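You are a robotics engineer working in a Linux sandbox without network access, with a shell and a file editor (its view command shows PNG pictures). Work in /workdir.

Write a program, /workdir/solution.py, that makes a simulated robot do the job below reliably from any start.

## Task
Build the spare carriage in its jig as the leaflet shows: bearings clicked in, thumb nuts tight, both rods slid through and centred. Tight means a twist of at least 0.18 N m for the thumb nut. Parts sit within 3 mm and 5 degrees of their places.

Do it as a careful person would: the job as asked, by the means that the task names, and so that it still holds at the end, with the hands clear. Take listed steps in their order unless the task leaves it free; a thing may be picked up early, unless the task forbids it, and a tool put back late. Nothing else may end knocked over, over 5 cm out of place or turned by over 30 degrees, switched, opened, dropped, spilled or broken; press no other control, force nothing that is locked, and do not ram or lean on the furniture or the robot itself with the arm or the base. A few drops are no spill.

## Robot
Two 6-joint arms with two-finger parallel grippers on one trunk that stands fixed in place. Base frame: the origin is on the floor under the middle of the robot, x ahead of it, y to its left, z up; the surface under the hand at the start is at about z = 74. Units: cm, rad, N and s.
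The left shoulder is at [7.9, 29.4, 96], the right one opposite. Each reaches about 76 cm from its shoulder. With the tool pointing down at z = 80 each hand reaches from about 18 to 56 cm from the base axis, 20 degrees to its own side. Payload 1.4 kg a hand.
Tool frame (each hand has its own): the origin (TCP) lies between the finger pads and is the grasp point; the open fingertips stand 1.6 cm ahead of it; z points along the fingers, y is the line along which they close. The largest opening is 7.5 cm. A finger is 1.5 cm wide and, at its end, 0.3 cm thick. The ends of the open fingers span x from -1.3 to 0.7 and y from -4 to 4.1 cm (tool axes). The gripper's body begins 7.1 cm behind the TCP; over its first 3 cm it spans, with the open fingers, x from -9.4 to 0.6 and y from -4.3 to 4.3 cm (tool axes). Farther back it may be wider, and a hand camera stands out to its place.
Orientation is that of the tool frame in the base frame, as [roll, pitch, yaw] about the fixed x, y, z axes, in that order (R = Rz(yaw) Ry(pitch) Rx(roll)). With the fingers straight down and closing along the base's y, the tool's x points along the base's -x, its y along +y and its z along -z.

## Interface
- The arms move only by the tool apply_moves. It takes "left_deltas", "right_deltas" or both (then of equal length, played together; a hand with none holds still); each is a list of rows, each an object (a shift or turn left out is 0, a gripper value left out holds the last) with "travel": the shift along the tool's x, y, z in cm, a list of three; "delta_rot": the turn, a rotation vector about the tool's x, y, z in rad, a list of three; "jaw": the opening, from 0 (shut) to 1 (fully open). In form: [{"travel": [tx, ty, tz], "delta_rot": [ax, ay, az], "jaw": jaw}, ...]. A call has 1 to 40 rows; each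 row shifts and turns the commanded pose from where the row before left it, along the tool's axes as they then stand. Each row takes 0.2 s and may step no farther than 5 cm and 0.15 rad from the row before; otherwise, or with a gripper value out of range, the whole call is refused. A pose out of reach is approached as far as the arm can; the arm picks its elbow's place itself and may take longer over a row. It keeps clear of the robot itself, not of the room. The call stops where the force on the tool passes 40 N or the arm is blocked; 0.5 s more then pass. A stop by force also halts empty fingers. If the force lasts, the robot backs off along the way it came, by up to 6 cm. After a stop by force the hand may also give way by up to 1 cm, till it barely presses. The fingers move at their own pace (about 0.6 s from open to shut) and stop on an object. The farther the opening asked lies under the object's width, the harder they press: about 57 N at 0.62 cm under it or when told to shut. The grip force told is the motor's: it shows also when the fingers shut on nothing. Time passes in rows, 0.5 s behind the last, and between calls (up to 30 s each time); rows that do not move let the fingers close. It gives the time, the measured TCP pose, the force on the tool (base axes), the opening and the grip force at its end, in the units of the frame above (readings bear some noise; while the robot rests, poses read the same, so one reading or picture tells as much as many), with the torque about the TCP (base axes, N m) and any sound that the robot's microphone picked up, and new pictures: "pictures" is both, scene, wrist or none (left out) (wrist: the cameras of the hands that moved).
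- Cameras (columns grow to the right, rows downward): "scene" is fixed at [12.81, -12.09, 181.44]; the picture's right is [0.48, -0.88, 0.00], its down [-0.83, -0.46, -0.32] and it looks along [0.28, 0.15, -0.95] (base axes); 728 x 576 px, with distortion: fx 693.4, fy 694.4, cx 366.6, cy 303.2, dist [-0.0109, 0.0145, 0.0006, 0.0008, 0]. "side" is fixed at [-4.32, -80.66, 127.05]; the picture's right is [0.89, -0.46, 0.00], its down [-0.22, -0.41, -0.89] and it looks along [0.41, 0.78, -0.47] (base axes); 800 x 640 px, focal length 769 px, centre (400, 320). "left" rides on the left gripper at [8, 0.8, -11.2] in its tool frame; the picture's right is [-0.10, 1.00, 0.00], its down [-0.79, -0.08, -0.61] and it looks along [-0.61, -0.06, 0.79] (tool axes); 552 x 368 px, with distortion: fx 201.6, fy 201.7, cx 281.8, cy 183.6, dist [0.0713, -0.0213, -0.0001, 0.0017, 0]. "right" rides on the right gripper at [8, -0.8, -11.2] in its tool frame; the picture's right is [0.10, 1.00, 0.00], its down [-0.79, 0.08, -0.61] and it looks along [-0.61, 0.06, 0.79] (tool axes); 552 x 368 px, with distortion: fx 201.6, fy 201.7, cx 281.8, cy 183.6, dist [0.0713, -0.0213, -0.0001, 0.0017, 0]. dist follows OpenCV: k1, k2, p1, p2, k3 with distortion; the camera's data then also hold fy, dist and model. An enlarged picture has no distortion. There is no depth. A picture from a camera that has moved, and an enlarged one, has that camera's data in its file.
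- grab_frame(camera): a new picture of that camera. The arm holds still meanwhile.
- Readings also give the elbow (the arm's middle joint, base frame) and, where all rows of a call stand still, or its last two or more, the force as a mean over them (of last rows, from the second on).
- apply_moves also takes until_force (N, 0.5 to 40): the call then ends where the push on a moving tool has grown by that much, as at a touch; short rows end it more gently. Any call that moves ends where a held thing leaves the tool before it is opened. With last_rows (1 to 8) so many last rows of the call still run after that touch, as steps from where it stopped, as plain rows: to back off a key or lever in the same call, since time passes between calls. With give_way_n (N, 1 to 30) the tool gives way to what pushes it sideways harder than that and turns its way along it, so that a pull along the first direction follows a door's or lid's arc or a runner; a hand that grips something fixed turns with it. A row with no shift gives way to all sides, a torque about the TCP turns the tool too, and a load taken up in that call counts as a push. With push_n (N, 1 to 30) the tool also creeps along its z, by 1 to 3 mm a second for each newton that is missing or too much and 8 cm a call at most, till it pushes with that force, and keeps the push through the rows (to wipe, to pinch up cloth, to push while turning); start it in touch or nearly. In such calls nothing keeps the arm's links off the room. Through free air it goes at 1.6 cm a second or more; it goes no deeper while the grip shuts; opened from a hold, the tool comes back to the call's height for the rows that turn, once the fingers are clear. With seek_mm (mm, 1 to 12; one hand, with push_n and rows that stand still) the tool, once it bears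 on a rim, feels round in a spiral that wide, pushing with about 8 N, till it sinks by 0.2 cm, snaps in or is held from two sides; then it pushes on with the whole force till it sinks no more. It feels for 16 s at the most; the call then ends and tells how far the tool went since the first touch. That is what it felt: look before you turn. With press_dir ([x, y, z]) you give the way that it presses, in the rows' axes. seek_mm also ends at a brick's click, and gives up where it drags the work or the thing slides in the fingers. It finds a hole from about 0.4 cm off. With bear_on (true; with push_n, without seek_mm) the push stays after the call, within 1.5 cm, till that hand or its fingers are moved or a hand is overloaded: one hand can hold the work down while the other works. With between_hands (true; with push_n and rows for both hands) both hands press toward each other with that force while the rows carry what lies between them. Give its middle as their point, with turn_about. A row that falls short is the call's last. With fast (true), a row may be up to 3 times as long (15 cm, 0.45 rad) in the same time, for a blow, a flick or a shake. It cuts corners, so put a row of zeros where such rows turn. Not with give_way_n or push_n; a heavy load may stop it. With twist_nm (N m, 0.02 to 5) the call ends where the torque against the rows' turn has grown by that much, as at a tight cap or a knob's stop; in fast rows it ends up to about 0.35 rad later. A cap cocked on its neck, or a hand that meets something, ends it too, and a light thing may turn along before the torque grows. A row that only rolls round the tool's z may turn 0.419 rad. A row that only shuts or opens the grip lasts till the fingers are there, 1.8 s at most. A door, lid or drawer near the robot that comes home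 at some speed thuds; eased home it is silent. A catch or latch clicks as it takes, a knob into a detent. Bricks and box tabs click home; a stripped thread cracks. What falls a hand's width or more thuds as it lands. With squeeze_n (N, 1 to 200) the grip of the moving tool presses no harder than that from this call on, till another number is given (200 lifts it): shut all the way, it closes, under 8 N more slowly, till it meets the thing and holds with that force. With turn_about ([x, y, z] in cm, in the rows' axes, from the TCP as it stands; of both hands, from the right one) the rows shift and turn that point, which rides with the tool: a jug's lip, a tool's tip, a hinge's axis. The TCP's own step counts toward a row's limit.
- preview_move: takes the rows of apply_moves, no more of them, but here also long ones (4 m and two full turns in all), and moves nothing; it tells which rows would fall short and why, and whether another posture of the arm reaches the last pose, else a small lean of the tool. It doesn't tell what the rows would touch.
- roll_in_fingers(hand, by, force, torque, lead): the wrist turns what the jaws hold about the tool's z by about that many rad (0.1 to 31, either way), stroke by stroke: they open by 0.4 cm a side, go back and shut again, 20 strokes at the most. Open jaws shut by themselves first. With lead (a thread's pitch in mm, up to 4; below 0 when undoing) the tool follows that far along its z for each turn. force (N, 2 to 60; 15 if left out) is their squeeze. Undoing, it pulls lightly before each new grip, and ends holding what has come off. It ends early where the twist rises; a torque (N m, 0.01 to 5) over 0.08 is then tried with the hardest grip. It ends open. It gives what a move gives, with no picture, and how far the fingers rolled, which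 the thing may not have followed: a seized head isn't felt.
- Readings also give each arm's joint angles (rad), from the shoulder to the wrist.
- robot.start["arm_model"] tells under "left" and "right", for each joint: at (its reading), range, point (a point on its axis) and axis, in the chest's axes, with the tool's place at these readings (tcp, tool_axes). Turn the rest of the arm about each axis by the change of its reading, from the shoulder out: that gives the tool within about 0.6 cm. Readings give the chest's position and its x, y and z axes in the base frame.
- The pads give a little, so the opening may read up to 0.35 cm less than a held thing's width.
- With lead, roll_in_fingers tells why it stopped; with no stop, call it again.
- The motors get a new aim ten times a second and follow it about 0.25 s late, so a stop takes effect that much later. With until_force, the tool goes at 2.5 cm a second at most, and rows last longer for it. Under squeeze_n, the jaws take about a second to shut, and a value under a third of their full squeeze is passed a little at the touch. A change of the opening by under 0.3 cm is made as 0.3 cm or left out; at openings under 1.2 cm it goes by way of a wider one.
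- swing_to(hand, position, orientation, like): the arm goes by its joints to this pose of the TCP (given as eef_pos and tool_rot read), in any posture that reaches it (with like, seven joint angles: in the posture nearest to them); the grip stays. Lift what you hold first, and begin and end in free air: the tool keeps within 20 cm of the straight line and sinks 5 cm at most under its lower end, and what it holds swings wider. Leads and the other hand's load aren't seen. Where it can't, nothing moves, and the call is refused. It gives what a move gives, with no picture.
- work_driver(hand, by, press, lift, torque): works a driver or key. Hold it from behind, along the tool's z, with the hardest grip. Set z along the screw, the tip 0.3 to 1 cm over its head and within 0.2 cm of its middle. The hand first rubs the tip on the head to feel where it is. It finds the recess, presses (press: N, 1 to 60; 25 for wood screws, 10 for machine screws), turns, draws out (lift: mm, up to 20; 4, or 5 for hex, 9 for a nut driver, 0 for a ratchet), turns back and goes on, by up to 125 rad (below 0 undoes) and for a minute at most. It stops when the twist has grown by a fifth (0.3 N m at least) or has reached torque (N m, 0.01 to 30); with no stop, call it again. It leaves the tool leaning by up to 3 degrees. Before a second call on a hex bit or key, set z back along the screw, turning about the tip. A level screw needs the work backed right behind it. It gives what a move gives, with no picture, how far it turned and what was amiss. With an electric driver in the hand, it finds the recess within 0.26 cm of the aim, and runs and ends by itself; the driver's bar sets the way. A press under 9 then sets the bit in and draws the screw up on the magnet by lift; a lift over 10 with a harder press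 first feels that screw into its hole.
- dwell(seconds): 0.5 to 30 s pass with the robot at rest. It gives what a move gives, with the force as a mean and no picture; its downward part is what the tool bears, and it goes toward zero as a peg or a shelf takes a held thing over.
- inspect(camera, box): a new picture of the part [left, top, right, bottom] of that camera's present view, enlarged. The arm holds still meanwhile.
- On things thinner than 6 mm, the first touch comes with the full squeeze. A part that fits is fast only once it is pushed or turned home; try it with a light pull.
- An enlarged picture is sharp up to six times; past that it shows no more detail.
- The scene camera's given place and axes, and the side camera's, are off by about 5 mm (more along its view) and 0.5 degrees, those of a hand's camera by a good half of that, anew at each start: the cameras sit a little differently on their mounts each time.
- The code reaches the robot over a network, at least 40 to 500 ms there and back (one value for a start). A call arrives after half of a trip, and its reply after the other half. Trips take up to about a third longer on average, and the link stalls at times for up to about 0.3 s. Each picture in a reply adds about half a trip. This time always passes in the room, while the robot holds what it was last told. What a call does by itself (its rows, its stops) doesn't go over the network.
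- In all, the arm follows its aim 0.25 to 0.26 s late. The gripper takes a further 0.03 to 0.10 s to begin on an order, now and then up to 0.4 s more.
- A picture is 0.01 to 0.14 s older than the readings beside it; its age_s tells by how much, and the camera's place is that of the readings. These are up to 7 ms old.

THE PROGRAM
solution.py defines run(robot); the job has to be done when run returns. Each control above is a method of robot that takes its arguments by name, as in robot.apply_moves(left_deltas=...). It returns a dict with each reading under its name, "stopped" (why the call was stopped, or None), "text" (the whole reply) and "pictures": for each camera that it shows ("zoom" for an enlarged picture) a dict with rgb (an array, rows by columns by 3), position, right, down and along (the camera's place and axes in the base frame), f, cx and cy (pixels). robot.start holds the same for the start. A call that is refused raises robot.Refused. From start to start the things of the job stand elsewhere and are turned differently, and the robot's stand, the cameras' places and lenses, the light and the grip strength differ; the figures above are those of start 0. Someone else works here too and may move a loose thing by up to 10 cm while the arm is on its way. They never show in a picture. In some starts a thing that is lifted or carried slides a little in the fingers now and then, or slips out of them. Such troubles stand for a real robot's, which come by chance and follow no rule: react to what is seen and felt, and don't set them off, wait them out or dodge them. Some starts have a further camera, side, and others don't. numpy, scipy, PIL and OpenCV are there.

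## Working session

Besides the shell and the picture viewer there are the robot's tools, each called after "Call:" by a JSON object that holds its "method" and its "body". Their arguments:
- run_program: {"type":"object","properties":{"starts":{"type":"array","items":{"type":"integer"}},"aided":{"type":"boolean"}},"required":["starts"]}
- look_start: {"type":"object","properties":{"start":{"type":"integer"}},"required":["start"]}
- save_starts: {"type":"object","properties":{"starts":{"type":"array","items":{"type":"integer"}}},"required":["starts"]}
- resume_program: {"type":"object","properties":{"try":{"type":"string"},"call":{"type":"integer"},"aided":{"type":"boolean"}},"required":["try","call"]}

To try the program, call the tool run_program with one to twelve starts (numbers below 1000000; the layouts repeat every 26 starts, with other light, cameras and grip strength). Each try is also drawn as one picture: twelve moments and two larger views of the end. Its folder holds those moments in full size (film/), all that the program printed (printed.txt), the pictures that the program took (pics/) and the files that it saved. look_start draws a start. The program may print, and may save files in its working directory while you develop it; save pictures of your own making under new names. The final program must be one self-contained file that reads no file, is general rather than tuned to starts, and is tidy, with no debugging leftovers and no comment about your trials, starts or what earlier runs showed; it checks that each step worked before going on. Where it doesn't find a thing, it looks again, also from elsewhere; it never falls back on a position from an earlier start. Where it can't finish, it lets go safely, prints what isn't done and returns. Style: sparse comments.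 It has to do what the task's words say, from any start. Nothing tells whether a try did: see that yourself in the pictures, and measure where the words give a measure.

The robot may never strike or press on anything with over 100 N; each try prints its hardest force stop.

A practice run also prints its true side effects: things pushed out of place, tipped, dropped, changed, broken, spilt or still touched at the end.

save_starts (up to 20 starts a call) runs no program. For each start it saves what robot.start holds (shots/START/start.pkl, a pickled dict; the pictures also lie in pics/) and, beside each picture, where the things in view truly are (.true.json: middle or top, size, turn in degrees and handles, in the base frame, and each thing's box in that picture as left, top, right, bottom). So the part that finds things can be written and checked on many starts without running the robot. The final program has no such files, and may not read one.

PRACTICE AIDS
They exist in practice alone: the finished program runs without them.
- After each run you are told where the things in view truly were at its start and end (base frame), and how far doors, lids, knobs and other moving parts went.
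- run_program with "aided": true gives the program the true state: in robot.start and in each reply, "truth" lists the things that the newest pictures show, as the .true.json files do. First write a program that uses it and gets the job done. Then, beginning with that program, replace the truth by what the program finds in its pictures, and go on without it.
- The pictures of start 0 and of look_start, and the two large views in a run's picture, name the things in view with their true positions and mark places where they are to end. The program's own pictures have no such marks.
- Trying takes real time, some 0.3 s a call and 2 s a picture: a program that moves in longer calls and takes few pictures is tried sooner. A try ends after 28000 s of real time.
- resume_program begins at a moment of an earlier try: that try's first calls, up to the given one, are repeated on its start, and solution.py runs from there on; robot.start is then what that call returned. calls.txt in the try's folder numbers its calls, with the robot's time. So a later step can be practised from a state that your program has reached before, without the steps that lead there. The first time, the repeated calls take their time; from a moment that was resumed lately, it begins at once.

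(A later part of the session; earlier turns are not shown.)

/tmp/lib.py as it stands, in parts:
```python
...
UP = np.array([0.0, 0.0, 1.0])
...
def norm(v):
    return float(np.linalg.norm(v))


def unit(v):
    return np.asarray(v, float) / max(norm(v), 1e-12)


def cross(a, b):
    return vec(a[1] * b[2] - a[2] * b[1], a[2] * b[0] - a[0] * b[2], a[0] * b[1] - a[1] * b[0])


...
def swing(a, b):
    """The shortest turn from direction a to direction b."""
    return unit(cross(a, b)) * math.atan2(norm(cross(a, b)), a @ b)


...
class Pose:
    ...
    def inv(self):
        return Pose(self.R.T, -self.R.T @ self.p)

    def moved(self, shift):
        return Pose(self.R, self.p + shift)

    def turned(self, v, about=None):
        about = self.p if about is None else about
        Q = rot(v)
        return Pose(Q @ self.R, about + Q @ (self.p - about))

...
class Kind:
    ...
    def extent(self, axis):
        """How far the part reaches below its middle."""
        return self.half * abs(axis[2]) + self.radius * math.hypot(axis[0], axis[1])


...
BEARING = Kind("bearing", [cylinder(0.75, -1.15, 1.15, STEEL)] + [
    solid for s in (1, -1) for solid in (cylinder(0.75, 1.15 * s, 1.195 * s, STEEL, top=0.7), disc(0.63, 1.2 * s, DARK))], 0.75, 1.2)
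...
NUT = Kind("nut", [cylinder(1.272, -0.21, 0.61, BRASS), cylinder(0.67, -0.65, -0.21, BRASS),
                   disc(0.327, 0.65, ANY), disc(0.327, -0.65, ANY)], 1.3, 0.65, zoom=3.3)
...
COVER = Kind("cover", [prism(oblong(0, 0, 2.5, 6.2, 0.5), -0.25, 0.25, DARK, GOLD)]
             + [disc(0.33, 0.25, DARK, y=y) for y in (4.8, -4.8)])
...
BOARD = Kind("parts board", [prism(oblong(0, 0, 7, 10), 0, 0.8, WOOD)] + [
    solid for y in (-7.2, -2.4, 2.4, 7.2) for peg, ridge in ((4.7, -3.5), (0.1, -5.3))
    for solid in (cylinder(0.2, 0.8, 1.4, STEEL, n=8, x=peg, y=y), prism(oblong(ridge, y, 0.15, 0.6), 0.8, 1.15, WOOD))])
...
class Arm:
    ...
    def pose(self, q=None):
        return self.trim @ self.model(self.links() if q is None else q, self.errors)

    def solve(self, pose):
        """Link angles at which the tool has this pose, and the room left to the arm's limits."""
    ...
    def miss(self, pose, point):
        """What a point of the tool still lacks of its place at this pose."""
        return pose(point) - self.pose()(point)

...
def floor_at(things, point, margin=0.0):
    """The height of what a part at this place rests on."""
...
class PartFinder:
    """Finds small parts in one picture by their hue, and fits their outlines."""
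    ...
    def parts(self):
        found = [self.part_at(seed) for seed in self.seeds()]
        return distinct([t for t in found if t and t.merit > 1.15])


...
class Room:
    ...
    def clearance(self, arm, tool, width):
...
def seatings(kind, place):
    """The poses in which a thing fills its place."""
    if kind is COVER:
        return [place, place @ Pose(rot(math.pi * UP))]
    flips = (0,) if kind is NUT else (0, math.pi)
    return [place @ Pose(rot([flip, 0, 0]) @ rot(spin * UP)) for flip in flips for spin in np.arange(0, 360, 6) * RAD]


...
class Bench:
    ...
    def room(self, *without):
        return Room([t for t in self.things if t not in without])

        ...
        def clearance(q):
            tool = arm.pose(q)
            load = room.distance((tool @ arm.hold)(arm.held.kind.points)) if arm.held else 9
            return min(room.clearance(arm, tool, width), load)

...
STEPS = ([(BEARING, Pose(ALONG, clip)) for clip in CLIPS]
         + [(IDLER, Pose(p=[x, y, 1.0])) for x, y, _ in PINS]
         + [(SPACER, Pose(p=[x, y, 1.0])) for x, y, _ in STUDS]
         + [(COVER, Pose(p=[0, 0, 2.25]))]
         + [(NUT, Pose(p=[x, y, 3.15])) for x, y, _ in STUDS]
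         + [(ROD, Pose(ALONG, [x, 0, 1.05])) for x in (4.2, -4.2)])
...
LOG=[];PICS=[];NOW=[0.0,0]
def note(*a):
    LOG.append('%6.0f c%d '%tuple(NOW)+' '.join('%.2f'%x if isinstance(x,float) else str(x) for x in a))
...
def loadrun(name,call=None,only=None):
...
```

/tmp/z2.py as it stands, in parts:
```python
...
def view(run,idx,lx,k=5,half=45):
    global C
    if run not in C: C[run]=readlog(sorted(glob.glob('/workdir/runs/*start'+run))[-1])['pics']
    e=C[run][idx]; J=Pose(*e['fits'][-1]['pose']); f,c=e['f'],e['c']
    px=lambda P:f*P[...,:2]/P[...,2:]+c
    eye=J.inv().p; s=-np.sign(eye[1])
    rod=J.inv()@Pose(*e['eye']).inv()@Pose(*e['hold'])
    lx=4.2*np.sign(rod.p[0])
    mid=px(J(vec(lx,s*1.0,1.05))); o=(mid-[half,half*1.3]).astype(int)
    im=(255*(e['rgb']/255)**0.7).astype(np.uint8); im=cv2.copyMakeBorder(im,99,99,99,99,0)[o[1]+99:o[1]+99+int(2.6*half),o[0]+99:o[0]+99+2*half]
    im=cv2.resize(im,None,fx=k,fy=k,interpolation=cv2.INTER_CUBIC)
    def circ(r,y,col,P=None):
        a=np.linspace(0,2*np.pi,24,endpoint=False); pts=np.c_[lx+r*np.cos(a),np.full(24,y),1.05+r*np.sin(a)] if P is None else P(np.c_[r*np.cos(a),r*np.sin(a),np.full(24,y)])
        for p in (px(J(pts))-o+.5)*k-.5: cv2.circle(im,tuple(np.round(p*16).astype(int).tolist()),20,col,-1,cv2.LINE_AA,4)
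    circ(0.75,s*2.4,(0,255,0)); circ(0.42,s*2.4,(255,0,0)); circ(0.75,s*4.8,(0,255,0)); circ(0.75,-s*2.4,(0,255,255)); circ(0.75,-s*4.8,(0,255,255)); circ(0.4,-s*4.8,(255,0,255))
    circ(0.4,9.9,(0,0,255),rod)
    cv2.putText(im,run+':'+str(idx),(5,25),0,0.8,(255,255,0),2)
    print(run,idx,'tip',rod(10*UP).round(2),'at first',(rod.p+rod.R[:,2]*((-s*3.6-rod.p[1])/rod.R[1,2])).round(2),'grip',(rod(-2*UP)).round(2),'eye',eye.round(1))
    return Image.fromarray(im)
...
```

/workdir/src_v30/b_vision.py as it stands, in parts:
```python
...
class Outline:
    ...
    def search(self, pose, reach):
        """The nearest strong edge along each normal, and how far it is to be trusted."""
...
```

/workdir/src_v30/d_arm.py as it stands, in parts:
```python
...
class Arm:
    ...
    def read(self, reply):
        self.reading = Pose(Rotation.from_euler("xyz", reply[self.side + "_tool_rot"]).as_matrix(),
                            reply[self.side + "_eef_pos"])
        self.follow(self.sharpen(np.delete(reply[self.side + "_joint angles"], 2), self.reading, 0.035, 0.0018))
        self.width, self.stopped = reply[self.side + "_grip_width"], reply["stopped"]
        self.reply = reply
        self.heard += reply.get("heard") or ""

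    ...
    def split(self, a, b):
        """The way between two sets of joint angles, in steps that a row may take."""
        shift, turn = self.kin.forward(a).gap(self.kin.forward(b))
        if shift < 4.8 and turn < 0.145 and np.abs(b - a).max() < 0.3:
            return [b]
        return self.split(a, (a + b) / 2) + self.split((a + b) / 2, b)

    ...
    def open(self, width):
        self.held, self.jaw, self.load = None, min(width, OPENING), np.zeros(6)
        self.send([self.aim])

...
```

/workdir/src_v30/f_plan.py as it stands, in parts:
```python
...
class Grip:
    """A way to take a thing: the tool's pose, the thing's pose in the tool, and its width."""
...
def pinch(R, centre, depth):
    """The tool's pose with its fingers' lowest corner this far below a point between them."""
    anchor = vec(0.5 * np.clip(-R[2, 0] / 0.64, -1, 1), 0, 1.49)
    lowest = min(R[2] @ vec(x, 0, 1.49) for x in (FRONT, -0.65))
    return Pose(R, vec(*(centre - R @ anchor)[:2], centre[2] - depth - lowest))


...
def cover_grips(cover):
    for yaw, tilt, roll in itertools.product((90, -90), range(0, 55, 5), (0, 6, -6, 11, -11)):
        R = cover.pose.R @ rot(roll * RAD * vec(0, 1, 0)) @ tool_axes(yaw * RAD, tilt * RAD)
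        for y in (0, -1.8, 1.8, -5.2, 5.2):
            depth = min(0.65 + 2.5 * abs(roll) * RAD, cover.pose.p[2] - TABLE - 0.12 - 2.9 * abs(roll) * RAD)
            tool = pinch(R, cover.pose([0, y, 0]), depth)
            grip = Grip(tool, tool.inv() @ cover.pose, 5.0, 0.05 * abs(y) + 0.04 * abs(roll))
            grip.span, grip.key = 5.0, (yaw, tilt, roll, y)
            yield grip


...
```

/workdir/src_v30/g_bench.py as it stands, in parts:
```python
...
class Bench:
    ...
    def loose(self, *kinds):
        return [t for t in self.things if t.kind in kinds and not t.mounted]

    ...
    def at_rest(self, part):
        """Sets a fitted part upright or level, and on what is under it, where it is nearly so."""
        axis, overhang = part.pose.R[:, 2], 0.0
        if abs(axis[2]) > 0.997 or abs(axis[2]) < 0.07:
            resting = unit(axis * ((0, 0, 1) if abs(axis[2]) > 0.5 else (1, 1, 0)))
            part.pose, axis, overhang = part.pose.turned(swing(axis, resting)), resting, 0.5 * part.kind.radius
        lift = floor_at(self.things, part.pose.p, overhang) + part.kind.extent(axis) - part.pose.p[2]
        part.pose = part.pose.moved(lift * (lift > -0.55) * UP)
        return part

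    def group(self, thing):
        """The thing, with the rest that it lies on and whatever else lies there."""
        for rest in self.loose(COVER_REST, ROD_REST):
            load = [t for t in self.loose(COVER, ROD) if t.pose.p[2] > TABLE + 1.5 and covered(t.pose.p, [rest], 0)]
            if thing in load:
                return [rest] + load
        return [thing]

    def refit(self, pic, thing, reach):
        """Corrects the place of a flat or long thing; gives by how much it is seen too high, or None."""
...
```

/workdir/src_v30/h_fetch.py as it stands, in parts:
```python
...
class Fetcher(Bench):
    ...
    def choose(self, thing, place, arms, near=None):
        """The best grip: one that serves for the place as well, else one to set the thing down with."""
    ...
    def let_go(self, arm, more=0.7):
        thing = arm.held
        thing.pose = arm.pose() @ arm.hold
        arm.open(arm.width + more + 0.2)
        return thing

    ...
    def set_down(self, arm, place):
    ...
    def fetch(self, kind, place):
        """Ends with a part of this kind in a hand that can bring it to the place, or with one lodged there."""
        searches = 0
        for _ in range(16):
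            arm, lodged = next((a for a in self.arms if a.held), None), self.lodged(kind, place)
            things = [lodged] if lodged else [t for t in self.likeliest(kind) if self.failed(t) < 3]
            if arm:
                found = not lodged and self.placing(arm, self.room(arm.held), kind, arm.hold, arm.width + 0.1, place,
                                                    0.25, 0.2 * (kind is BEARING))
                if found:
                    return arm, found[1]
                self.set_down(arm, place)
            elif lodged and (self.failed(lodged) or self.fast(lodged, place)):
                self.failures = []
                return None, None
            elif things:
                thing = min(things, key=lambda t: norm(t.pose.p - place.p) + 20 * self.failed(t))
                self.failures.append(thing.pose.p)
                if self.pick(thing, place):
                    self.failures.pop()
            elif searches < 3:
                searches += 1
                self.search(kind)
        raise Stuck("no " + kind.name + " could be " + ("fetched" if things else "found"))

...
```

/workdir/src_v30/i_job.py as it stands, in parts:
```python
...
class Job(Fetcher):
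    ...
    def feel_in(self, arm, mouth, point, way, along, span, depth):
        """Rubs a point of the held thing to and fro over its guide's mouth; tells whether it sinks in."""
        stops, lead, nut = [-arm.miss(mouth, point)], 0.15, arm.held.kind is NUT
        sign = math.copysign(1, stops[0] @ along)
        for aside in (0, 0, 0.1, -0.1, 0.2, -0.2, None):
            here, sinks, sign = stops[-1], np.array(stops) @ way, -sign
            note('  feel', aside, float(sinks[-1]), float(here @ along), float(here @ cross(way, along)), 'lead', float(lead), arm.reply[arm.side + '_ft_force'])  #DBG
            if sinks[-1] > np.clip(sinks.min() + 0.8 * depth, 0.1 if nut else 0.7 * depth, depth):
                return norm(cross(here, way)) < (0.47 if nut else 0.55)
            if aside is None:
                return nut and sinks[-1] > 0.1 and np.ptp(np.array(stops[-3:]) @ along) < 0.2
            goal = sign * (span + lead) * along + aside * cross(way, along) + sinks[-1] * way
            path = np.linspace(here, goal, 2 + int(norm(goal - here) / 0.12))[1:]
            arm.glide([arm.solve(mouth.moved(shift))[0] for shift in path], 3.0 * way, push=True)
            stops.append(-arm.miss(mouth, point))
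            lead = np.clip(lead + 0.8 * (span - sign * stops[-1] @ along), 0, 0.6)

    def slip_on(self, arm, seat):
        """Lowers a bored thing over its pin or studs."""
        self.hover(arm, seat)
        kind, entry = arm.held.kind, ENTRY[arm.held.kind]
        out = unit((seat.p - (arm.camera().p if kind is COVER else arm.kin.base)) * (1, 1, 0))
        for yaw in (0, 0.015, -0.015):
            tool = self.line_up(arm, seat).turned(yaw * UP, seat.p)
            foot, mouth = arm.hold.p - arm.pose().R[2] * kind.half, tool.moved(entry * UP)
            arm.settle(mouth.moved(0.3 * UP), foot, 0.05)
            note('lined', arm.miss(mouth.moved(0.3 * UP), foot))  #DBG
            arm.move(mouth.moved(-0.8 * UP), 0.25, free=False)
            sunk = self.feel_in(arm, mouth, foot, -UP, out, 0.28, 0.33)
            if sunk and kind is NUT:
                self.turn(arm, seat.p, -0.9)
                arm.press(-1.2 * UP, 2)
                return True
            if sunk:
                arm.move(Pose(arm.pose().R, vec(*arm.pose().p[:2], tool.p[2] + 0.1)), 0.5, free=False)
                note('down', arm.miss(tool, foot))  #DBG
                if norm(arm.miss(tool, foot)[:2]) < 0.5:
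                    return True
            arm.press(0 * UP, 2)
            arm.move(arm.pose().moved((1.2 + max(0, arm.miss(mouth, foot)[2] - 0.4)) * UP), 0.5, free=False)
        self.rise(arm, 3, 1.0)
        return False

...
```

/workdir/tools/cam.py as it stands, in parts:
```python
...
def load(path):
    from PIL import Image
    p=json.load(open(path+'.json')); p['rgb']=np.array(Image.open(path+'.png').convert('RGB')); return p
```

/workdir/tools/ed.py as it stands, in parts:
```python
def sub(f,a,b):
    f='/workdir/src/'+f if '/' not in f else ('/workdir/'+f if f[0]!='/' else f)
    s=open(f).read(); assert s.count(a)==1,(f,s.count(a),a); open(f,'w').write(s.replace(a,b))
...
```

View /tmp/o.png

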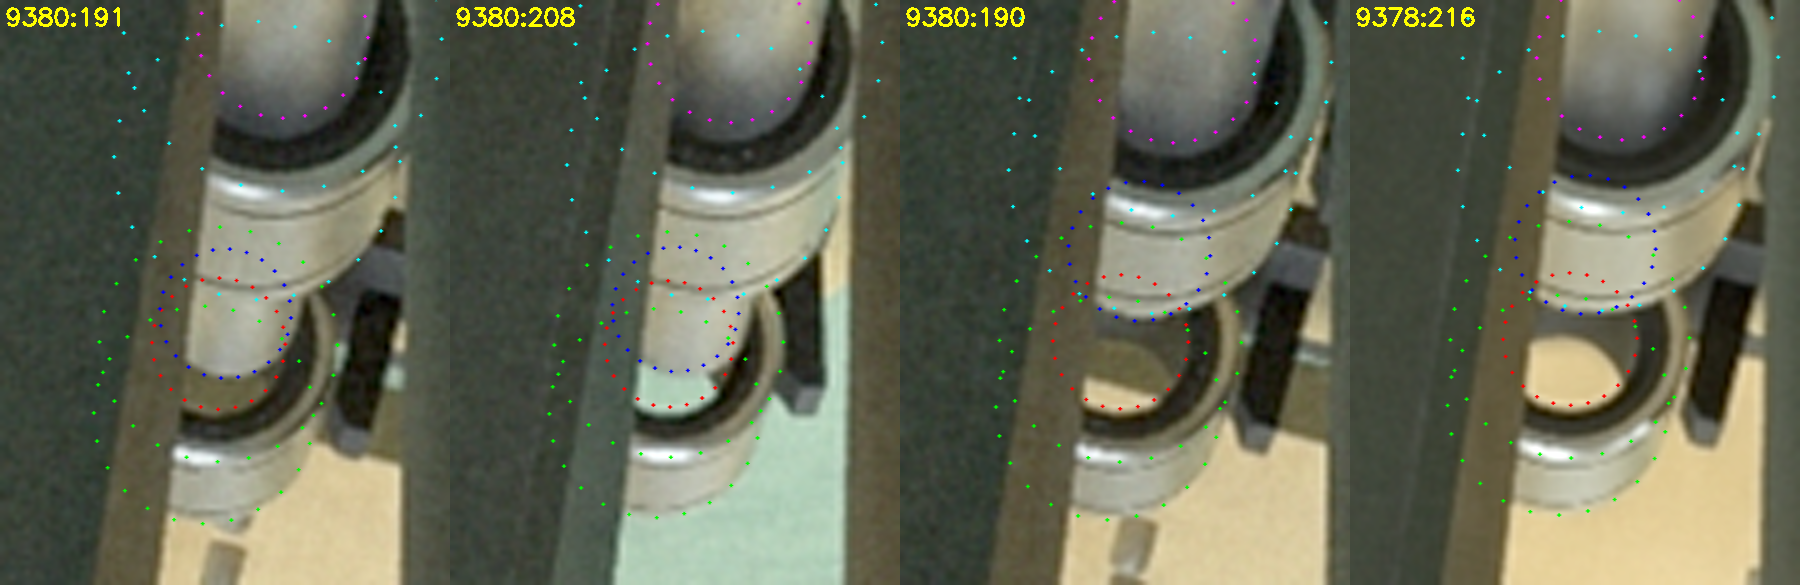

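```bash
cd /workdir; sed -i "s#glob.glob('/workdir/runs/\*start'+run))\[-1\]#glob.glob('/workdir/runs/*start'+run))[0]#" /tmp/z2.py; python3 /tmp/z2.py 7291:281 7291:282 7291:283 7291:296 7289:227 7289:228 7289:229 7289:236; cat > /tmp/f2.py <<'EOF'
import glob,re,sys
for d in sorted(glob.glob('/workdir/runs/027*')+glob.glob('/workdir/runs/030*')):
    L=open(d+'/log.txt').read().splitlines()
    out=[];cur=None
    for l in L:
        if ' lined ' in l and re.search(r'lined -?[0-9]',l): cur=[l.split()[0],[]]; out.append(cur)
        if 'CHECKPOINT let go' in l: cur=None
        m=re.search(r'fed (\S+) to (\S+) spin \S+ force (\S+) \[(.*?)\]',l)
        if m and cur is not None:
            o,g,f=map(float,m.groups()[:3]); v=[float(x) for x in m.group(4).split()]
            cur[1].append((o,g,f,v[0],v[2]))
    for t,fs in out:
        s=[a for a in fs if a[1]>-7.65][:8]
        if s and '9378' not in d: print(d[-4:],t,' '.join('%.2f/%d(%d,%d)'%(o,f,100*x,100*z) for o,g,f,x,z in s))
EOF
python3 /tmp/f2.py
```

```text
7291 281 tip [4.22 1.61 1.07] at first [ 4.21 -3.6   1.07] grip [  4.2  -10.39   1.08] eye [  3.2 -23.6   6.6]
7291 282 tip [4.19 1.78 1.18] at first [ 4.2  -3.6   1.17] grip [  4.22 -10.22   1.14] eye [  3.3 -23.4   6.6]
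7291 283 tip [4.22 1.39 1.07] at first [ 4.2  -3.6   1.06] grip [  4.18 -10.61   1.04] eye [  3.5 -23.9   6.3]
7291 296 tip [4.42 1.82 1.36] at first [ 4.39 -3.6   1.33] grip [  4.36 -10.18   1.3 ] eye [  3.3 -23.    6.2]
7289 227 tip [4.2  1.48 1.08] at first [ 4.22 -3.6   1.09] grip [  4.25 -10.52   1.11] eye [  2.6 -24.2   6.2]
7289 228 tip [4.19 1.69 1.05] at first [ 4.21 -3.6   1.05] grip [  4.23 -10.31   1.05] eye [  2.7 -24.1   6.1]
7289 229 tip [4.23 2.07 1.07] at first [ 4.25 -3.6   1.01] grip [ 4.27 -9.93  0.94] eye [  2.9 -23.7   5.9]
7289 236 tip [4.21 1.64 1.04] at first [ 4.2  -3.6   1.07] grip [  4.2  -10.36   1.11] eye [  2.  -23.9   6.3]
6242 1383 -7.73/0(6,12) -7.33/1(4,3) -7.19/1(0,1) -6.64/2(3,6) -6.28/1(3,9) -6.26/0(2,9)
6242 1535 -7.77/0(4,4) -7.38/1(-2,-1) -6.85/1(3,0) -6.50/1(1,0) -6.47/0(1,0)
6260 1867 -7.82/0(-5,-10) -7.34/1(-4,-11) -6.70/1(-2,-2) -5.99/1(-7,-2) -5.85/0(-5,0)
6260 1979 -7.67/0(-1,2) -7.42/1(-3,2) -7.33/1(-6,1) -6.67/2(1,4) -6.21/1(-2,8) -6.16/0(-2,7)
7280 1318 -7.66/0(7,17) -7.01/1(4,11) -6.70/1(-1,10) -6.64/1(-1,4) -6.54/2(-2,4) -6.54/0(-2,4)
7280 1430 -7.74/0(-1,2) -7.43/1(-7,-7) -7.34/1(-12,-8) -7.28/2(-12,-8) -7.23/3(-12,-7) -6.47/4(-6,-4) -6.23/0(-7,-1)
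7281 1799 -7.68/0(3,-2) -7.36/1(-2,-4) -7.26/1(-2,0) -7.18/2(0,1) -7.12/3(-2,2) -5.72/4(7,10) -5.74/0(7,-2)
7281 1906 -7.46/0(0,-4) -7.20/1(3,1) -6.83/1(4,4) -6.46/1(3,5) -6.29/0(3,5)
7283 1334 -7.82/0(-7,4) -7.27/1(6,2) -6.55/1(-1,4) -6.21/0(-1,5)
7283 1451 -7.66/0(3,6) -7.21/1(0,6) -6.87/1(-3,8) -6.58/1(7,2) -6.37/0(-5,3)
7285 1756 -7.78/0(1,2) -7.46/1(-2,-4) -6.88/1(8,1) -6.37/1(4,-1) -6.31/0(0,4)
7285 1890 -8.00/0(11,2) -7.55/2(11,-1) -7.46/1(5,-2) -7.02/2(7,2) -6.84/1(6,1) -6.38/2(4,-1) -6.31/0(5,7)
7289 1875 -7.66/0(2,-5) -7.38/1(-3,-5) -7.27/1(-8,-3) -7.20/2(-9,0) -7.16/3(-6,2) -7.11/4(-2,3) -7.06/5(0,5) -7.52/0(-2,-2)
7289 2000 -7.43/0(8,10) -6.83/1(5,13) -5.97/1(9,13) -5.74/0(10,12)
7289 2318 -7.70/0(-6,5) -7.18/1(2,2) -6.78/1(-3,-1) -6.31/1(-6,0) -6.30/0(-4,0)
7290 1889 -7.66/0(15,14) -7.44/1(-21,-36) -7.12/1(73,112) -7.32/1(70,-33) -6.70/2(-6,31) -6.71/1(15,27) -5.93/2(23,100) -6.17/0(18,63)
7290 2092 -7.68/0(-34,-30) -6.83/1(-27,20) -5.89/1(-28,24) -5.65/0(-7,18)
7291 2101 -7.66/0(-1,1) -7.56/1(-6,-9) -7.43/2(-6,3) -7.35/3(-7,3) -7.28/4(-4,7) -7.19/5(-7,8) -7.62/0(-2,6) -7.76/0(-1,-3)
7291 2211 -7.58/0(-8,-9) -6.76/1(-11,23) -5.85/1(-12,26) -5.67/0(-17,7)
7291 2414 -8.18/0(-8,4) -7.85/5(-6,6) -7.85/1(-7,5) -7.84/2(-4,7) -7.85/3(-5,3) -7.84/4(-3,5) -7.80/5(2,7) -7.94/0(37,3)
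7294 1809 -7.91/0(2,9) -7.41/1(5,-4) -6.86/1(3,3) -6.49/1(2,4) -6.29/0(9,3)
7294 1914 -7.76/0(-1,6) -7.54/1(1,2) -7.50/1(2,4) -7.34/2(-2,1) -7.02/3(-6,5) -6.86/1(-5,4) -6.49/2(-4,6) -6.52/0(-3,5)
7296 1208 -7.73/0(0,4) -7.10/1(11,1) -6.59/1(-2,7) -6.21/0(1,7)
7296 1312 -7.61/0(3,6) -7.41/1(10,5) -7.28/2(3,4) -7.23/3(5,3) -7.17/4(4,5) -6.87/5(2,5) -6.77/1(1,6) -6.57/2(3,8)
7301 1297 -7.54/0(3,1) -7.23/1(-3,1) -6.70/1(-3,4) -6.25/1(-6,5) -6.18/0(-8,5)
7301 1471 -7.72/0(-4,3) -7.44/1(-3,6) -7.25/1(-5,-3) -6.56/2(3,4) -6.25/0(-1,1)
9361 1445 -7.86/0(2,11) -7.35/1(2,1) -7.00/1(-5,0) -6.39/1(0,5) -6.19/0(-3,6)
9361 1552 -8.25/0(-4,18) -7.83/1(-2,4) -7.67/2(6,21) -7.27/3(-2,2) -7.25/1(-2,1) -7.21/2(-2,2) -7.20/3(-3,3) -7.18/4(-3,3)
9366 1797 -8.00/0(-6,-4) -7.14/1(-5,-5) -6.50/1(-5,3) -6.18/0(-5,1)
9366 1929 -7.76/0(0,-1) -7.17/1(4,-2) -6.77/1(2,-1) -6.46/1(-3,-1) -6.33/0(-5,-1)
9369 2048 -7.68/0(1,5) -7.41/1(-2,4) -7.34/1(-1,-2) -7.25/2(-1,6) -7.20/3(-4,8) -6.24/4(-8,28) -6.19/0(-4,11)
9369 2189 -7.54/0(10,1) -7.23/1(6,5) -7.16/1(3,5) -7.14/2(1,6) -7.08/3(2,7) -6.30/4(1,0) -6.20/0(0,1)
9370 1789 -7.55/0(1,1) -7.05/1(-1,3) -6.72/1(-6,8) -6.19/1(-1,7) -5.99/0(14,-5)
9370 1920 -7.63/0(-6,3) -7.10/1(-7,10) -6.60/1(-13,6) -6.35/1(-18,8) -6.35/0(-17,4)
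9371 1544 -7.92/0(0,6) -7.38/1(4,8) -6.80/1(0,3) -6.23/1(4,7) -6.17/0(2,9)
9371 1724 -7.68/0(4,10) -7.37/1(3,13) -7.32/1(2,14) -7.25/2(2,15) -7.14/3(1,17) -6.33/4(4,21) -6.30/0(6,19)
9373 1386 -7.97/0(-9,4) -6.78/1(5,3) -6.27/1(-4,9) -6.16/0(-7,3)
9373 1499 -7.63/0(6,7) -7.35/1(3,7) -7.28/1(2,7) -7.23/2(0,8) -7.19/3(2,10) -6.69/4(4,11) -6.47/1(-1,8) -6.46/0(2,7)
9374 1541 -7.84/0(4,8) -7.39/1(8,7) -7.20/1(7,5) -6.42/2(7,11) -6.40/0(7,8)
9374 1678 -7.88/0(8,6) -7.67/1(4,5) -7.44/1(0,-2) -7.25/1(-1,3) -6.85/2(1,4) -6.38/1(3,3) -6.38/0(1,1)
9379 1475 -7.72/0(2,0) -7.42/1(10,21) -6.92/1(8,25) -6.46/1(6,27) -6.37/0(-6,32)
9379 1574 -7.71/0(14,0) -7.46/1(10,13) -7.44/1(4,16) -7.40/2(0,19) -7.36/3(-8,22) -7.30/4(-3,15) -7.28/5(-3,11) -7.77/0(-44,-6)
9380 1525 -7.81/0(0,2) -7.33/1(1,-1) -7.25/1(-4,-4) -7.18/2(-1,-2) -6.28/3(-1,0) -6.26/0(-5,-4)
9380 1673 -7.60/0(5,2) -7.30/1(6,1) -6.95/1(8,0) -6.58/1(6,1) -6.29/0(4,2)
9382 1468 -7.75/0(-3,7) -7.37/1(1,16) -7.01/1(3,3) -6.48/1(5,6) -6.30/0(6,1)
9382 1708 -7.72/0(3,6) -7.46/1(2,8) -7.16/1(4,5) -6.98/1(1,8) -6.46/2(-1,7) -6.19/0(3,8)
9385 1502 -7.93/0(3,5) -7.30/1(6,0) -6.97/1(-5,4) -6.45/1(-1,6) -6.23/0(-9,3)
9385 1653 -7.56/0(4,4) -6.86/1(10,-1) -6.25/1(5,4) -6.06/0(-2,6)
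```

View /tmp/o.png

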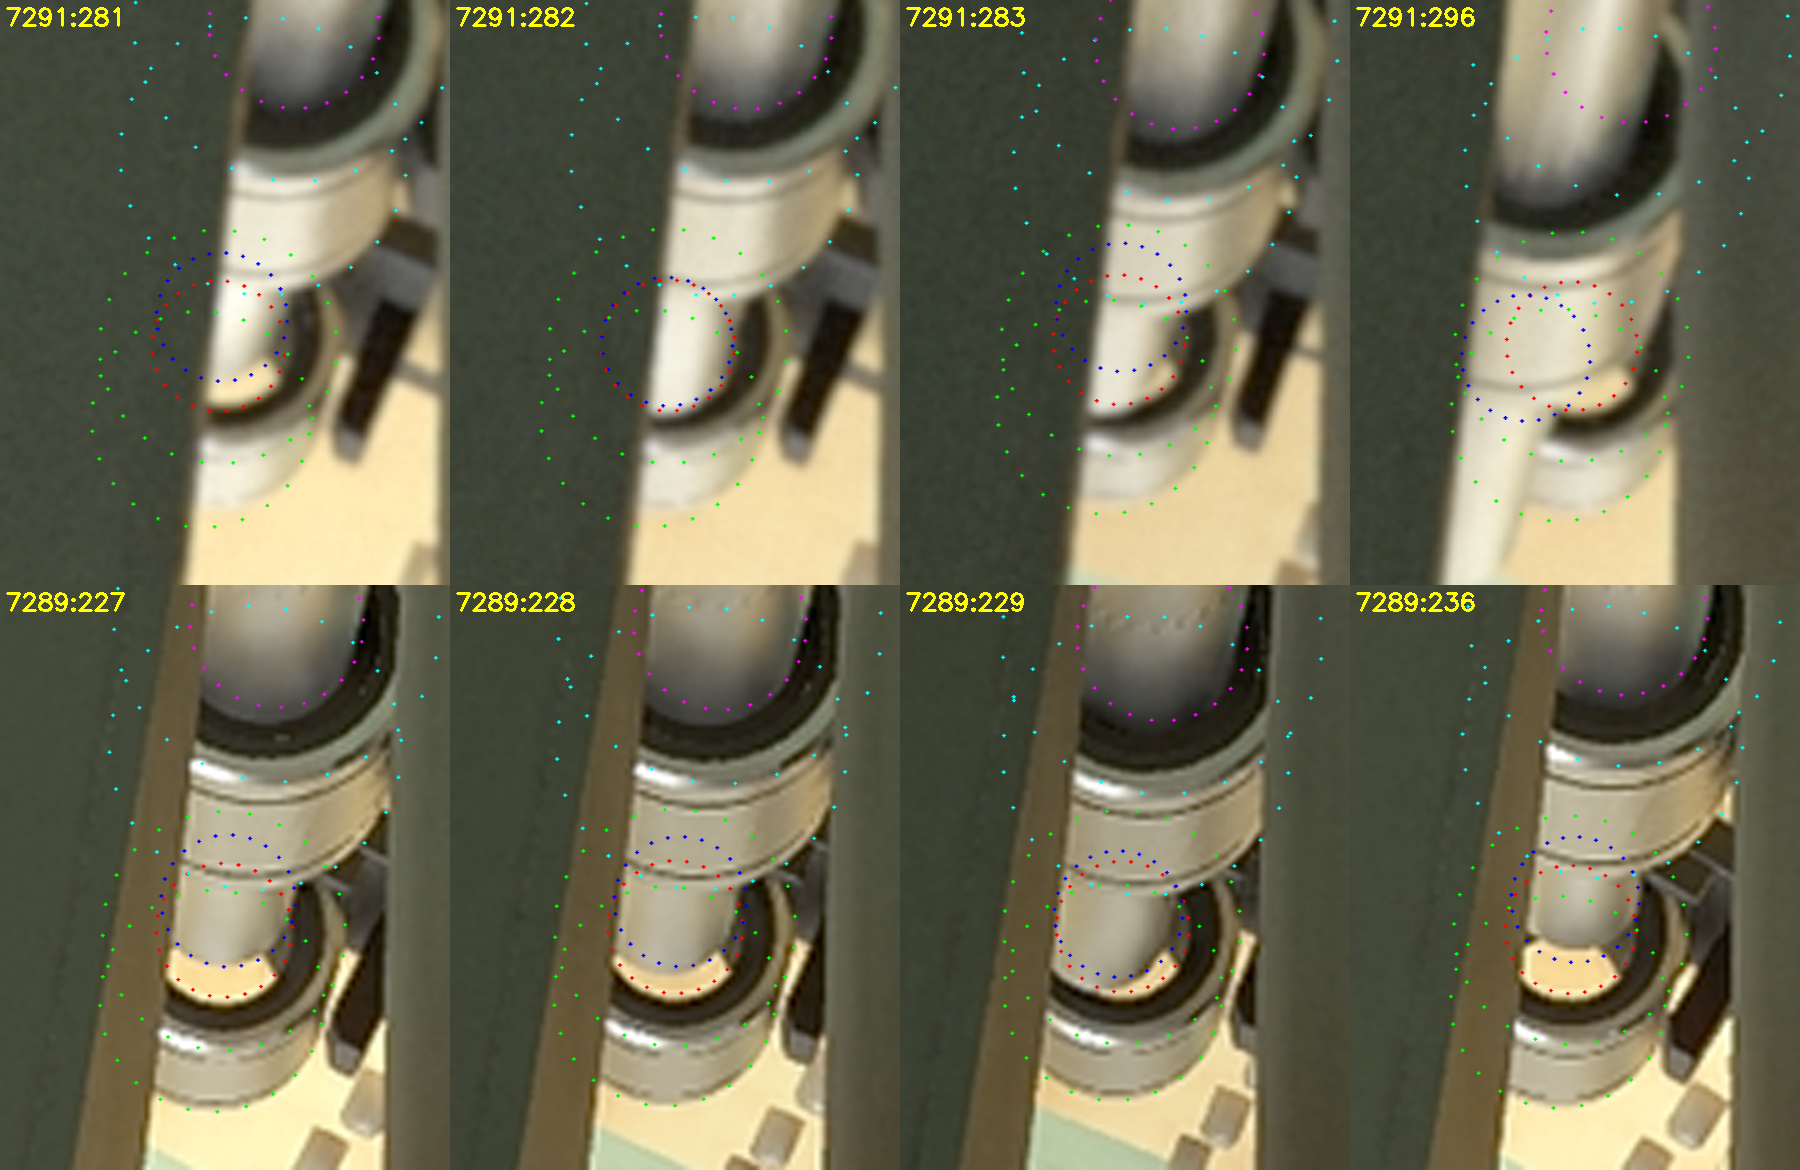

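```bash
cd /workdir; cat mk.sh; cat exp/full1.py; tail -30 /tmp/lib.py | cut -c1-220; grep -n "plan cover" runs/030_start9370*/log.txt | head -3
```

```text
#!/bin/bash
# mk.sh [run-folder call] [extra.py]
cd /workdir; cat src/*.py exp/dbg0.py tools/refine.py tools/dbg.py tools/load.py > /tmp/lib.py
cat src/*.py exp/dbg0.py > solution.py
if [ -d "$1" ]; then python - "$1" "$2" >> solution.py <<'P'
import sys,pickle,base64,zlib
S=pickle.load(open(sys.argv[1]+'/states.pkl','rb')); c=int(sys.argv[2])
print('import base64,zlib\nRESUME=(%d,pickle.loads(zlib.decompress(base64.b64decode(%r))))'%(c,base64.b64encode(zlib.compress(pickle.dumps(S[c])))))
P
shift; shift; fi
for f in "$@"; do cat $f >> solution.py; done
_trace=trace
def trace(arm,n):
    _trace(arm,n)
    if NOW[0]>2500: raise RuntimeError('too long')
_mount=Job.mount
def mount(self,kind,place):
    try: _mount(self,kind,place)
    except Stuck as e:
        note('STUCK',str(e)); print('STUCK',e,'at %.0f s'%NOW[0]); self.stuck=getattr(self,'stuck',0)+1
        if self.stuck>2: raise
        self.give_up(); self.busy=None
Job.mount=mount
            uv=o.pic.pixel(f.pose(o.points))
            if o.pic is pic:
                for j,p in enumerate(uv): cv2.circle(im,P(p),16,(0,255,0) if f.good[i+j] else (255,0,0),-1,cv2.LINE_AA,4)
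            i+=len(uv)
    from PIL import Image
    return Image.fromarray(im)
def mkpic(e,pose=None):
    R,p=e['pose'] if pose is None else (pose.R,pose.p)
    return Picture(dict(f=e['f'],cx=e['c'][0],cy=e['c'][1],rgb=e['rgb'],right=R[:,0],down=R[:,1],along=R[:,2],position=p))
def load10(n):
    L=pickle.load(open(f'/workdir/runs/010_start{n}/log.pkl','rb')); jig=Pose(*L[-1]['jig']); out=[]
    for side in('left','right'):
        a=Arm.__new__(Arm); a.kin=Kinematics(side,vec(6,30 if side=='left' else -30,96)); a.side=side
        a.errors=[e for e in L if e['tag']=='cal' and e['side']==side][-1]['errors']
        for e in L:
            if e.get('side')==side and 'rgb' in e:
                pic=mkpic(e,a.model(e['q'],a.errors)@Pose(*e['eye'])); pic.tint=vec(-.16,-.2); pic.tag=e['tag']; pic.side=side; pic.hand=(finger_solids(e['width']),Pose(*e['eye']).inv()); out.append(pic)
    return jig,out
def loadrun(name,call=None,only=None):
    import glob
    d=glob.glob('/workdir/runs/'+name+'*')[0]
    import sys; sys.path.insert(0,'/workdir/tools'); from pics import readlog
    L=readlog(d); pics=[]
    for i,e in enumerate(L['pics']):
        if only is not None and i not in only: pics.append(None); continue
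        pic=mkpic(e); pic.tint=e['tint']; pic.links=e['links']; pic.side=e['side']; pic.eye=Pose(*e['eye']); pic.hand=(finger_solids(e['width']),pic.eye.inv()); pic.e=e; pic.n=i; pics.append(pic)
    PICS[:]=[dict(fits=[]) for _ in pics]
    S=pickle.load(open(d+'/states.pkl','rb'))
    job,extra=restore(None,S[call or min(S)])
    return job,pics,L
332:   595 c440 plan cover [43.22 24.14 75.65] [0. 0. 1.] right margin 1.00 merit 2.16 z [ 0.07  0.76 -0.64] y [-1.    0.09  0.  ]
338:   601 c444 plan cover [42.93 24.57 75.65] [0. 0. 1.] right margin 1.00 merit 2.08 z [ 0.07  0.76 -0.64] y [-1.   0.1  0. ]
383:   682 c511 plan cover [45.18  3.68 74.25] [-0. -0.  1.] right margin 1.00 merit 1.65 z [ 0.59  0.49 -0.64] y [-0.7   0.71 -0.1 ]
```

```bash
cd /workdir; sed -n 332,384p runs/030_start9370*/log.txt | cut -c1-200; cat > /tmp/c2.py <<'EOF'
exec(open('/tmp/lib.py').read())
import glob
d=glob.glob('/workdir/runs/030_start9370*')[0]
S=pickle.load(open(d+'/states.pkl','rb'))
c=[k for k in S if S[k]['tag']=='held' and 595<S[k]['t']<640][0]
job,pics,L=loadrun('030_start9370',c,only=[])
arm=job.right; place=job.jig@STEPS[10][1]
for i,e in enumerate(L['pics']):
    if e['held']=='cover' and e['t']<690:
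        hold=Pose(*e['hold']); room=job.room(arm.held)
        out=[]
        for seat in seatings(COVER,place):
            tool=seat.moved(0.3*UP)@hold.inv()
            if arm.solve(tool)[1]>-1: out.append((round(tool.R[2,2],2),round(arm.solve(tool)[1],2),round(arm.solve(tool.moved(2.8*UP))[1],2),round(room.clearance(arm,tool,5.7),2),round(room.clearance(arm,tool,5.05),2)))
        print(i,round(e['t']),out)
EOF
python3 /tmp/c2.py
```

```text
   595 c440 plan cover [43.22 24.14 75.65] [0. 0. 1.] right margin 1.00 merit 2.16 z [ 0.07  0.76 -0.64] y [-1.    0.09  0.  ]
   595 c440 travel right [42.66 18.15 81.92] rise 3 least 2.18
   601 c443 refit cover [0.16 0.63 0.63 0.63 0.63 0.63] 377 own 0.91 254 [-0.28  0.45  0.23  0.45 -0.12 -0.2 ]
   601 c443   seen nut [46.87 36.75 75.14] [0.06 0.42 0.9 ] [ 0.74  0.85 94.    1.59]
   601 c443   seen bearing [41.65 16.01 76.46] [-0.99  0.16  0.  ] [  0.6   0.5 162.    1.2]
   601 c444 refit cover [0.54 0.51 0.53 0.54 0.51 0.54] 538 own 0.78 360 [-0.01 -0.02  0.23  0.45 -0.09  0.03]
   601 c444 plan cover [42.93 24.57 75.65] [0. 0. 1.] right margin 1.00 merit 2.08 z [ 0.07  0.76 -0.64] y [-1.   0.1  0. ]
   606 c447 refit cover [0.52 0.52 0.52 0.52 0.52 0.52] 606 own 0.74 422 [-0.13  0.02 -0.12  0.42  0.02  0.12]
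   611 c452 at grip [ 0.02 -0.   -0.1 ]
   613 c453 shut 4.90 of 5.00
   615 c455 held cover 0.97 362 1 [-0.09 -0.03  0.11  0.76 -0.39  0.34] w 4.90
   615 c455 CHECKPOINT held call 455
   615 c455 travel right [59.84  0.06 84.52] rise 3 least 3.63
   620 c457 sight right doubt 0.08 sup 0.86 1121 [-0.18 -0.23  0.03  0.07 -0.15 -0.45]
   620 c458 held cover 0.98 361 1 [ 0.01 -0.01 -0.   -0.19  0.03 -0.11] w 4.90
   622 c460 held cover 0.98 363 1 [-0.    0.    0.    0.01  0.   -0.01] w 4.90
   622 c461 register [0.81] 2144 [-0.08 -0.03 -0.04  0.06  0.16  0.14]
   622 c461 line up [ 0.43  0.24 -0.85]
   623 c463 held cover 0.98 362 1 [ 0.    0.   -0.    0.01  0.01  0.01] w 4.90
   623 c464 register [0.83] 2186 [-0.04 -0.03  0.02 -0.01  0.02  0.02]
   623 c464 line up [-0.27 -0.06 -1.15]
   629 c469 lined [0.08 0.26 0.09]
   631 c470   feel 0 -0.13 0.06 0.49 lead 0.15 [-5.2, -1.9, 1.3]
   633 c471   feel 0 0.10 -0.30 -0.26 lead 0.13 [14.0, 4.8, 0.6]
   635 c472   feel 0.10 0.08 -0.01 -0.23 lead 0.36 [-13.2, -4.8, 1.8]
   637 c473   feel -0.10 0.38 -0.48 -0.42 lead 0.20 [-13.1, -3.1, 1.0]
   640 c476 held cover 0.99 369 1 [-0.03  0.01 -0.05 -0.09 -0.56  0.04] w 4.90
   640 c477 register [0.82] 2139 [-0.07  0.02  0.13 -0.08  0.09  0.07]
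   640 c477 line up [ 0.16  0.32 -1.55]
   641 c479 held cover 0.96 370 1 [-0.01 -0.    0.02 -0.06  0.   -0.05] w 4.90
   641 c480 register [0.81] 2067 [ 0.1   0.1  -0.03  0.28  0.01  0.1 ]
   641 c480 line up [-0.15  0.15 -1.84]
   648 c486 lined [0.28 0.05 0.37]
   650 c487   feel 0 -0.02 0.05 0.32 lead 0.15 [-14.4, -4.3, 0.8]
   651 c488   feel 0 0.15 -0.35 -0.16 lead 0.09 [13.9, 5.0, 0.7]
   654 c489   feel 0.10 0.13 0.01 -0.22 lead 0.31 [-12.8, -5.2, 2.3]
   655 c490   feel -0.10 0.47 -0.54 -0.32 lead 0.10 [-10.6, -3.4, 2.6]
   658 c493 held cover 0.98 370 1 [-0.02  0.01 -0.05 -0.06 -0.42  0.02] w 4.90
   658 c494 register [0.3 0.7] 1991 [ 0.39  0.04  0.01 -0.15  0.06 -0.23]
   658 c494 line up [ 0.28  0.46 -2.87]
   660 c496 held cover 0.97 371 1 [-0.01 -0.    0.01 -0.03  0.   -0.02] w 4.90
   660 c497 register [0.82] 2029 [ 0.02  0.13  0.03  0.14 -0.    0.19]
   660 c497 line up [-0.49  0.01 -2.54]
   662 c499 held cover 0.96 370 1 [-0.    0.01  0.    0.05  0.    0.03] w 4.90
   662 c500 register [0.56 0.56] 2111 [ 0.23 -0.01 -0.05 -0.14 -0.04 -0.11]
   662 c500 line up [ 0.51  0.22 -0.46]
   665 c501    text right stopped in row 4 (right hand): the force on the tool passed its limit at 40 N (the readings are from after the stop); the commanded pose is now the measured one
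   665 c502 SETBACK stopped in row 4 (right hand): the force on the tool passed its limit at 40 N (the readings are from after the stop); the commanded pose is now the measured one
   670 c506 held cover 0.97 376 1 [-0.04  0.   -0.06 -0.1  -0.7   0.02] w 4.90
   670 c506 stage [40.69 -0.77 75.94] [0.04 0.04 1.  ]
   670 c506 travel right [40.69 -0.77 79.94] rise 3 least 2.23
   682 c511 plan cover [45.18  3.68 74.25] [-0. -0.  1.] right margin 1.00 merit 1.65 z [ 0.59  0.49 -0.64] y [-0.7   0.71 -0.1 ]
   682 c511 travel right [43.22  1.94 81.33] rise 0 least 4.65
138 615 [(np.float64(-0.65), 1.5, 1.16, np.float64(0.69), np.float64(0.9))]
139 620 [(np.float64(-0.65), 1.1, 0.75, np.float64(0.76), np.float64(0.92))]
140 620 [(np.float64(-0.65), 1.1, 0.75, np.float64(0.76), np.float64(0.92))]
141 622 [(np.float64(-0.65), 1.21, 0.86, np.float64(0.77), np.float64(0.93))]
142 622 [(np.float64(-0.65), 1.21, 0.86, np.float64(0.77), np.float64(0.93))]
143 623 [(np.float64(-0.65), 1.21, 0.86, np.float64(0.77), np.float64(0.93))]
144 623 [(np.float64(-0.65), 1.21, 0.86, np.float64(0.76), np.float64(0.93))]
145 640 [(np.float64(-0.65), 1.21, 0.86, np.float64(0.76), np.float64(0.93))]
146 640 [(np.float64(-0.66), 1.15, 0.79, np.float64(0.76), np.float64(0.92))]
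147 641 [(np.float64(-0.66), 1.15, 0.79, np.float64(0.76), np.float64(0.92))]
148 641 [(np.float64(-0.66), 1.19, 0.83, np.float64(0.78), np.float64(0.94))]
149 658 [(np.float64(-0.66), 1.19, 0.83, np.float64(0.78), np.float64(0.94))]
150 658 [(np.float64(-0.67), 1.14, 0.78, np.float64(0.77), np.float64(0.93))]
151 660 [(np.float64(-0.67), 1.14, 0.78, np.float64(0.77), np.float64(0.93))]
152 660 [(np.float64(-0.67), 1.16, 0.8, np.float64(0.78), np.float64(0.94))]
153 662 [(np.float64(-0.67), 1.16, 0.8, np.float64(0.78), np.float64(0.94))]
154 662 [(np.float64(-0.67), 1.13, 0.77, np.float64(0.78), np.float64(0.94))]
155 670 [(np.float64(-0.67), 1.13, 0.77, np.float64(0.78), np.float64(0.94))]
```

```bash
cd /workdir; cat > /tmp/e31.py <<'EOF'
import sys; sys.path.insert(0,'/workdir/tools')
from ed import sub
sub('src/g_bench.py','''        axis, overhang = part.pose.R[:, 2], 0.0
        if abs(axis[2]) > 0.997 or abs(axis[2]) < 0.07:
            resting = unit(axis * ((0, 0, 1) if abs(axis[2]) > 0.5 else (1, 1, 0)))
            part.pose, axis, overhang = part.pose.turned(swing(axis, resting)), resting, 0.5 * part.kind.radius
        lift = floor_at(self.things, part.pose.p, overhang) + part.kind.extent(axis) - part.pose.p[2]
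''','''        axis, overhang, spread = part.pose.R[:, 2], 0.0, 0.0
        if abs(axis[2]) > 0.997 or abs(axis[2]) < 0.07:
            resting = unit(axis * ((0, 0, 1) if abs(axis[2]) > 0.5 else (1, 1, 0)))
            part.pose, axis = part.pose.turned(swing(axis, resting)), resting
            overhang, spread = 0.5 * part.kind.radius, max(0, part.kind.half - part.kind.radius)
        floor = max(floor_at(self.things, part.pose(end * UP), overhang) for end in (spread, -spread))
        lift = floor + part.kind.extent(axis) - part.pose.p[2]
''')
sub('src/f_plan.py','''            tool = pinch(R, cover.pose([0, y, 0]), depth)
            grip = Grip(tool, tool.inv() @ cover.pose, 5.0, 0.05 * abs(y) + 0.04 * abs(roll))
            grip.span, grip.key = 5.0, (yaw, tilt, roll, y)
            yield grip
''','''            if depth > 0.1:
                tool = pinch(R, cover.pose([0, y, 0]), depth)
                grip = Grip(tool, tool.inv() @ cover.pose, 5.0, 0.05 * abs(y) + 0.04 * abs(roll))
                grip.span, grip.key = 5.0, (yaw, tilt, roll, y)
                yield grip
''')
sub('src/h_fetch.py','''                                                    0.25, 0.2 * (kind is BEARING))''','''                                                    0.25 * (kind is not COVER), 0.2 * (kind is BEARING))''')
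sub('src/i_job.py','''                return norm(cross(here, way)) < (0.47 if nut else 0.55)''','''                return norm(cross(here, way)) < {NUT: 0.47, COVER: 0.9}.get(arm.held.kind, 0.55)''')
sub('src/i_job.py','''                note('down', arm.miss(tool, foot))  #DBG
                if norm(arm.miss(tool, foot)[:2]) < 0.5:
''','''                miss = arm.miss(tool, foot)
                note('down', miss)  #DBG
                if miss[2] > -0.6 if kind is COVER else norm(miss[:2]) < 0.5:
''')
sub('src/i_job.py','''            self.set_down(arm, place)
            return None
        return self.let_go(arm)''','''            if kind is not COVER:
                self.set_down(arm, place)
            return None
        return self.let_go(arm)''')
EOF
python3 /tmp/e31.py; ./mk.sh; cat > /tmp/t31.py <<'EOF'
exec(open('/tmp/lib.py').read())
job,pics,L=loadrun('030_start9379',172,only=[25,44,54])
for i in (25,44,54):
    pic=pics[i]
    for th in job.loose(BOARD): job.refit(pic,th,1.2)
    for t in PartFinder(pic,job.things,job.table).parts():
        b=job.loose(BOARD)[0]; print(i,t.kind.name,t.pose.p,t.pose.R[:,2],'in board',b.pose.inv()(t.pose.p)); t=job.at_rest(t); print('  ->',t.pose.p)
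job.things=[x for x in job.things if not(x.kind is BEARING and not x.mounted)]+[t]
print(job.choose(t,job.jig@STEPS[3][1],job.arms)); print(LOG[-1])
EOF
python3 /tmp/t31.py
```

```text
25 bearing [57.51 28.28 74.65] [-0.9   0.43 -0.07] in board [ 7.58 -3.7   0.65]
  -> [57.51 28.28 75.55]
44 bearing [57.6  28.28 74.66] [-0.9   0.42 -0.07] in board [ 7.6  -3.69  0.66]
  -> [57.6  28.28 74.84]
54 bearing [57.55 28.27 74.71] [-0.9   0.43 -0.06] in board [ 7.54 -3.68  0.71]
  -> [57.55 28.27 75.55]
(np.float64(2.5658692519296373), <__main__.Arm object at 0x7f11f5caf9d0>, <__main__.Grip object at 0x7f11f4f01150>)
     0 c0 plan bearing [57.55 28.27 75.55] [-0.9   0.43 -0.  ] left margin 1.00 merit 2.57 z [ 0.15  0.31 -0.94] y [ 0.9  -0.43  0.  ]
```

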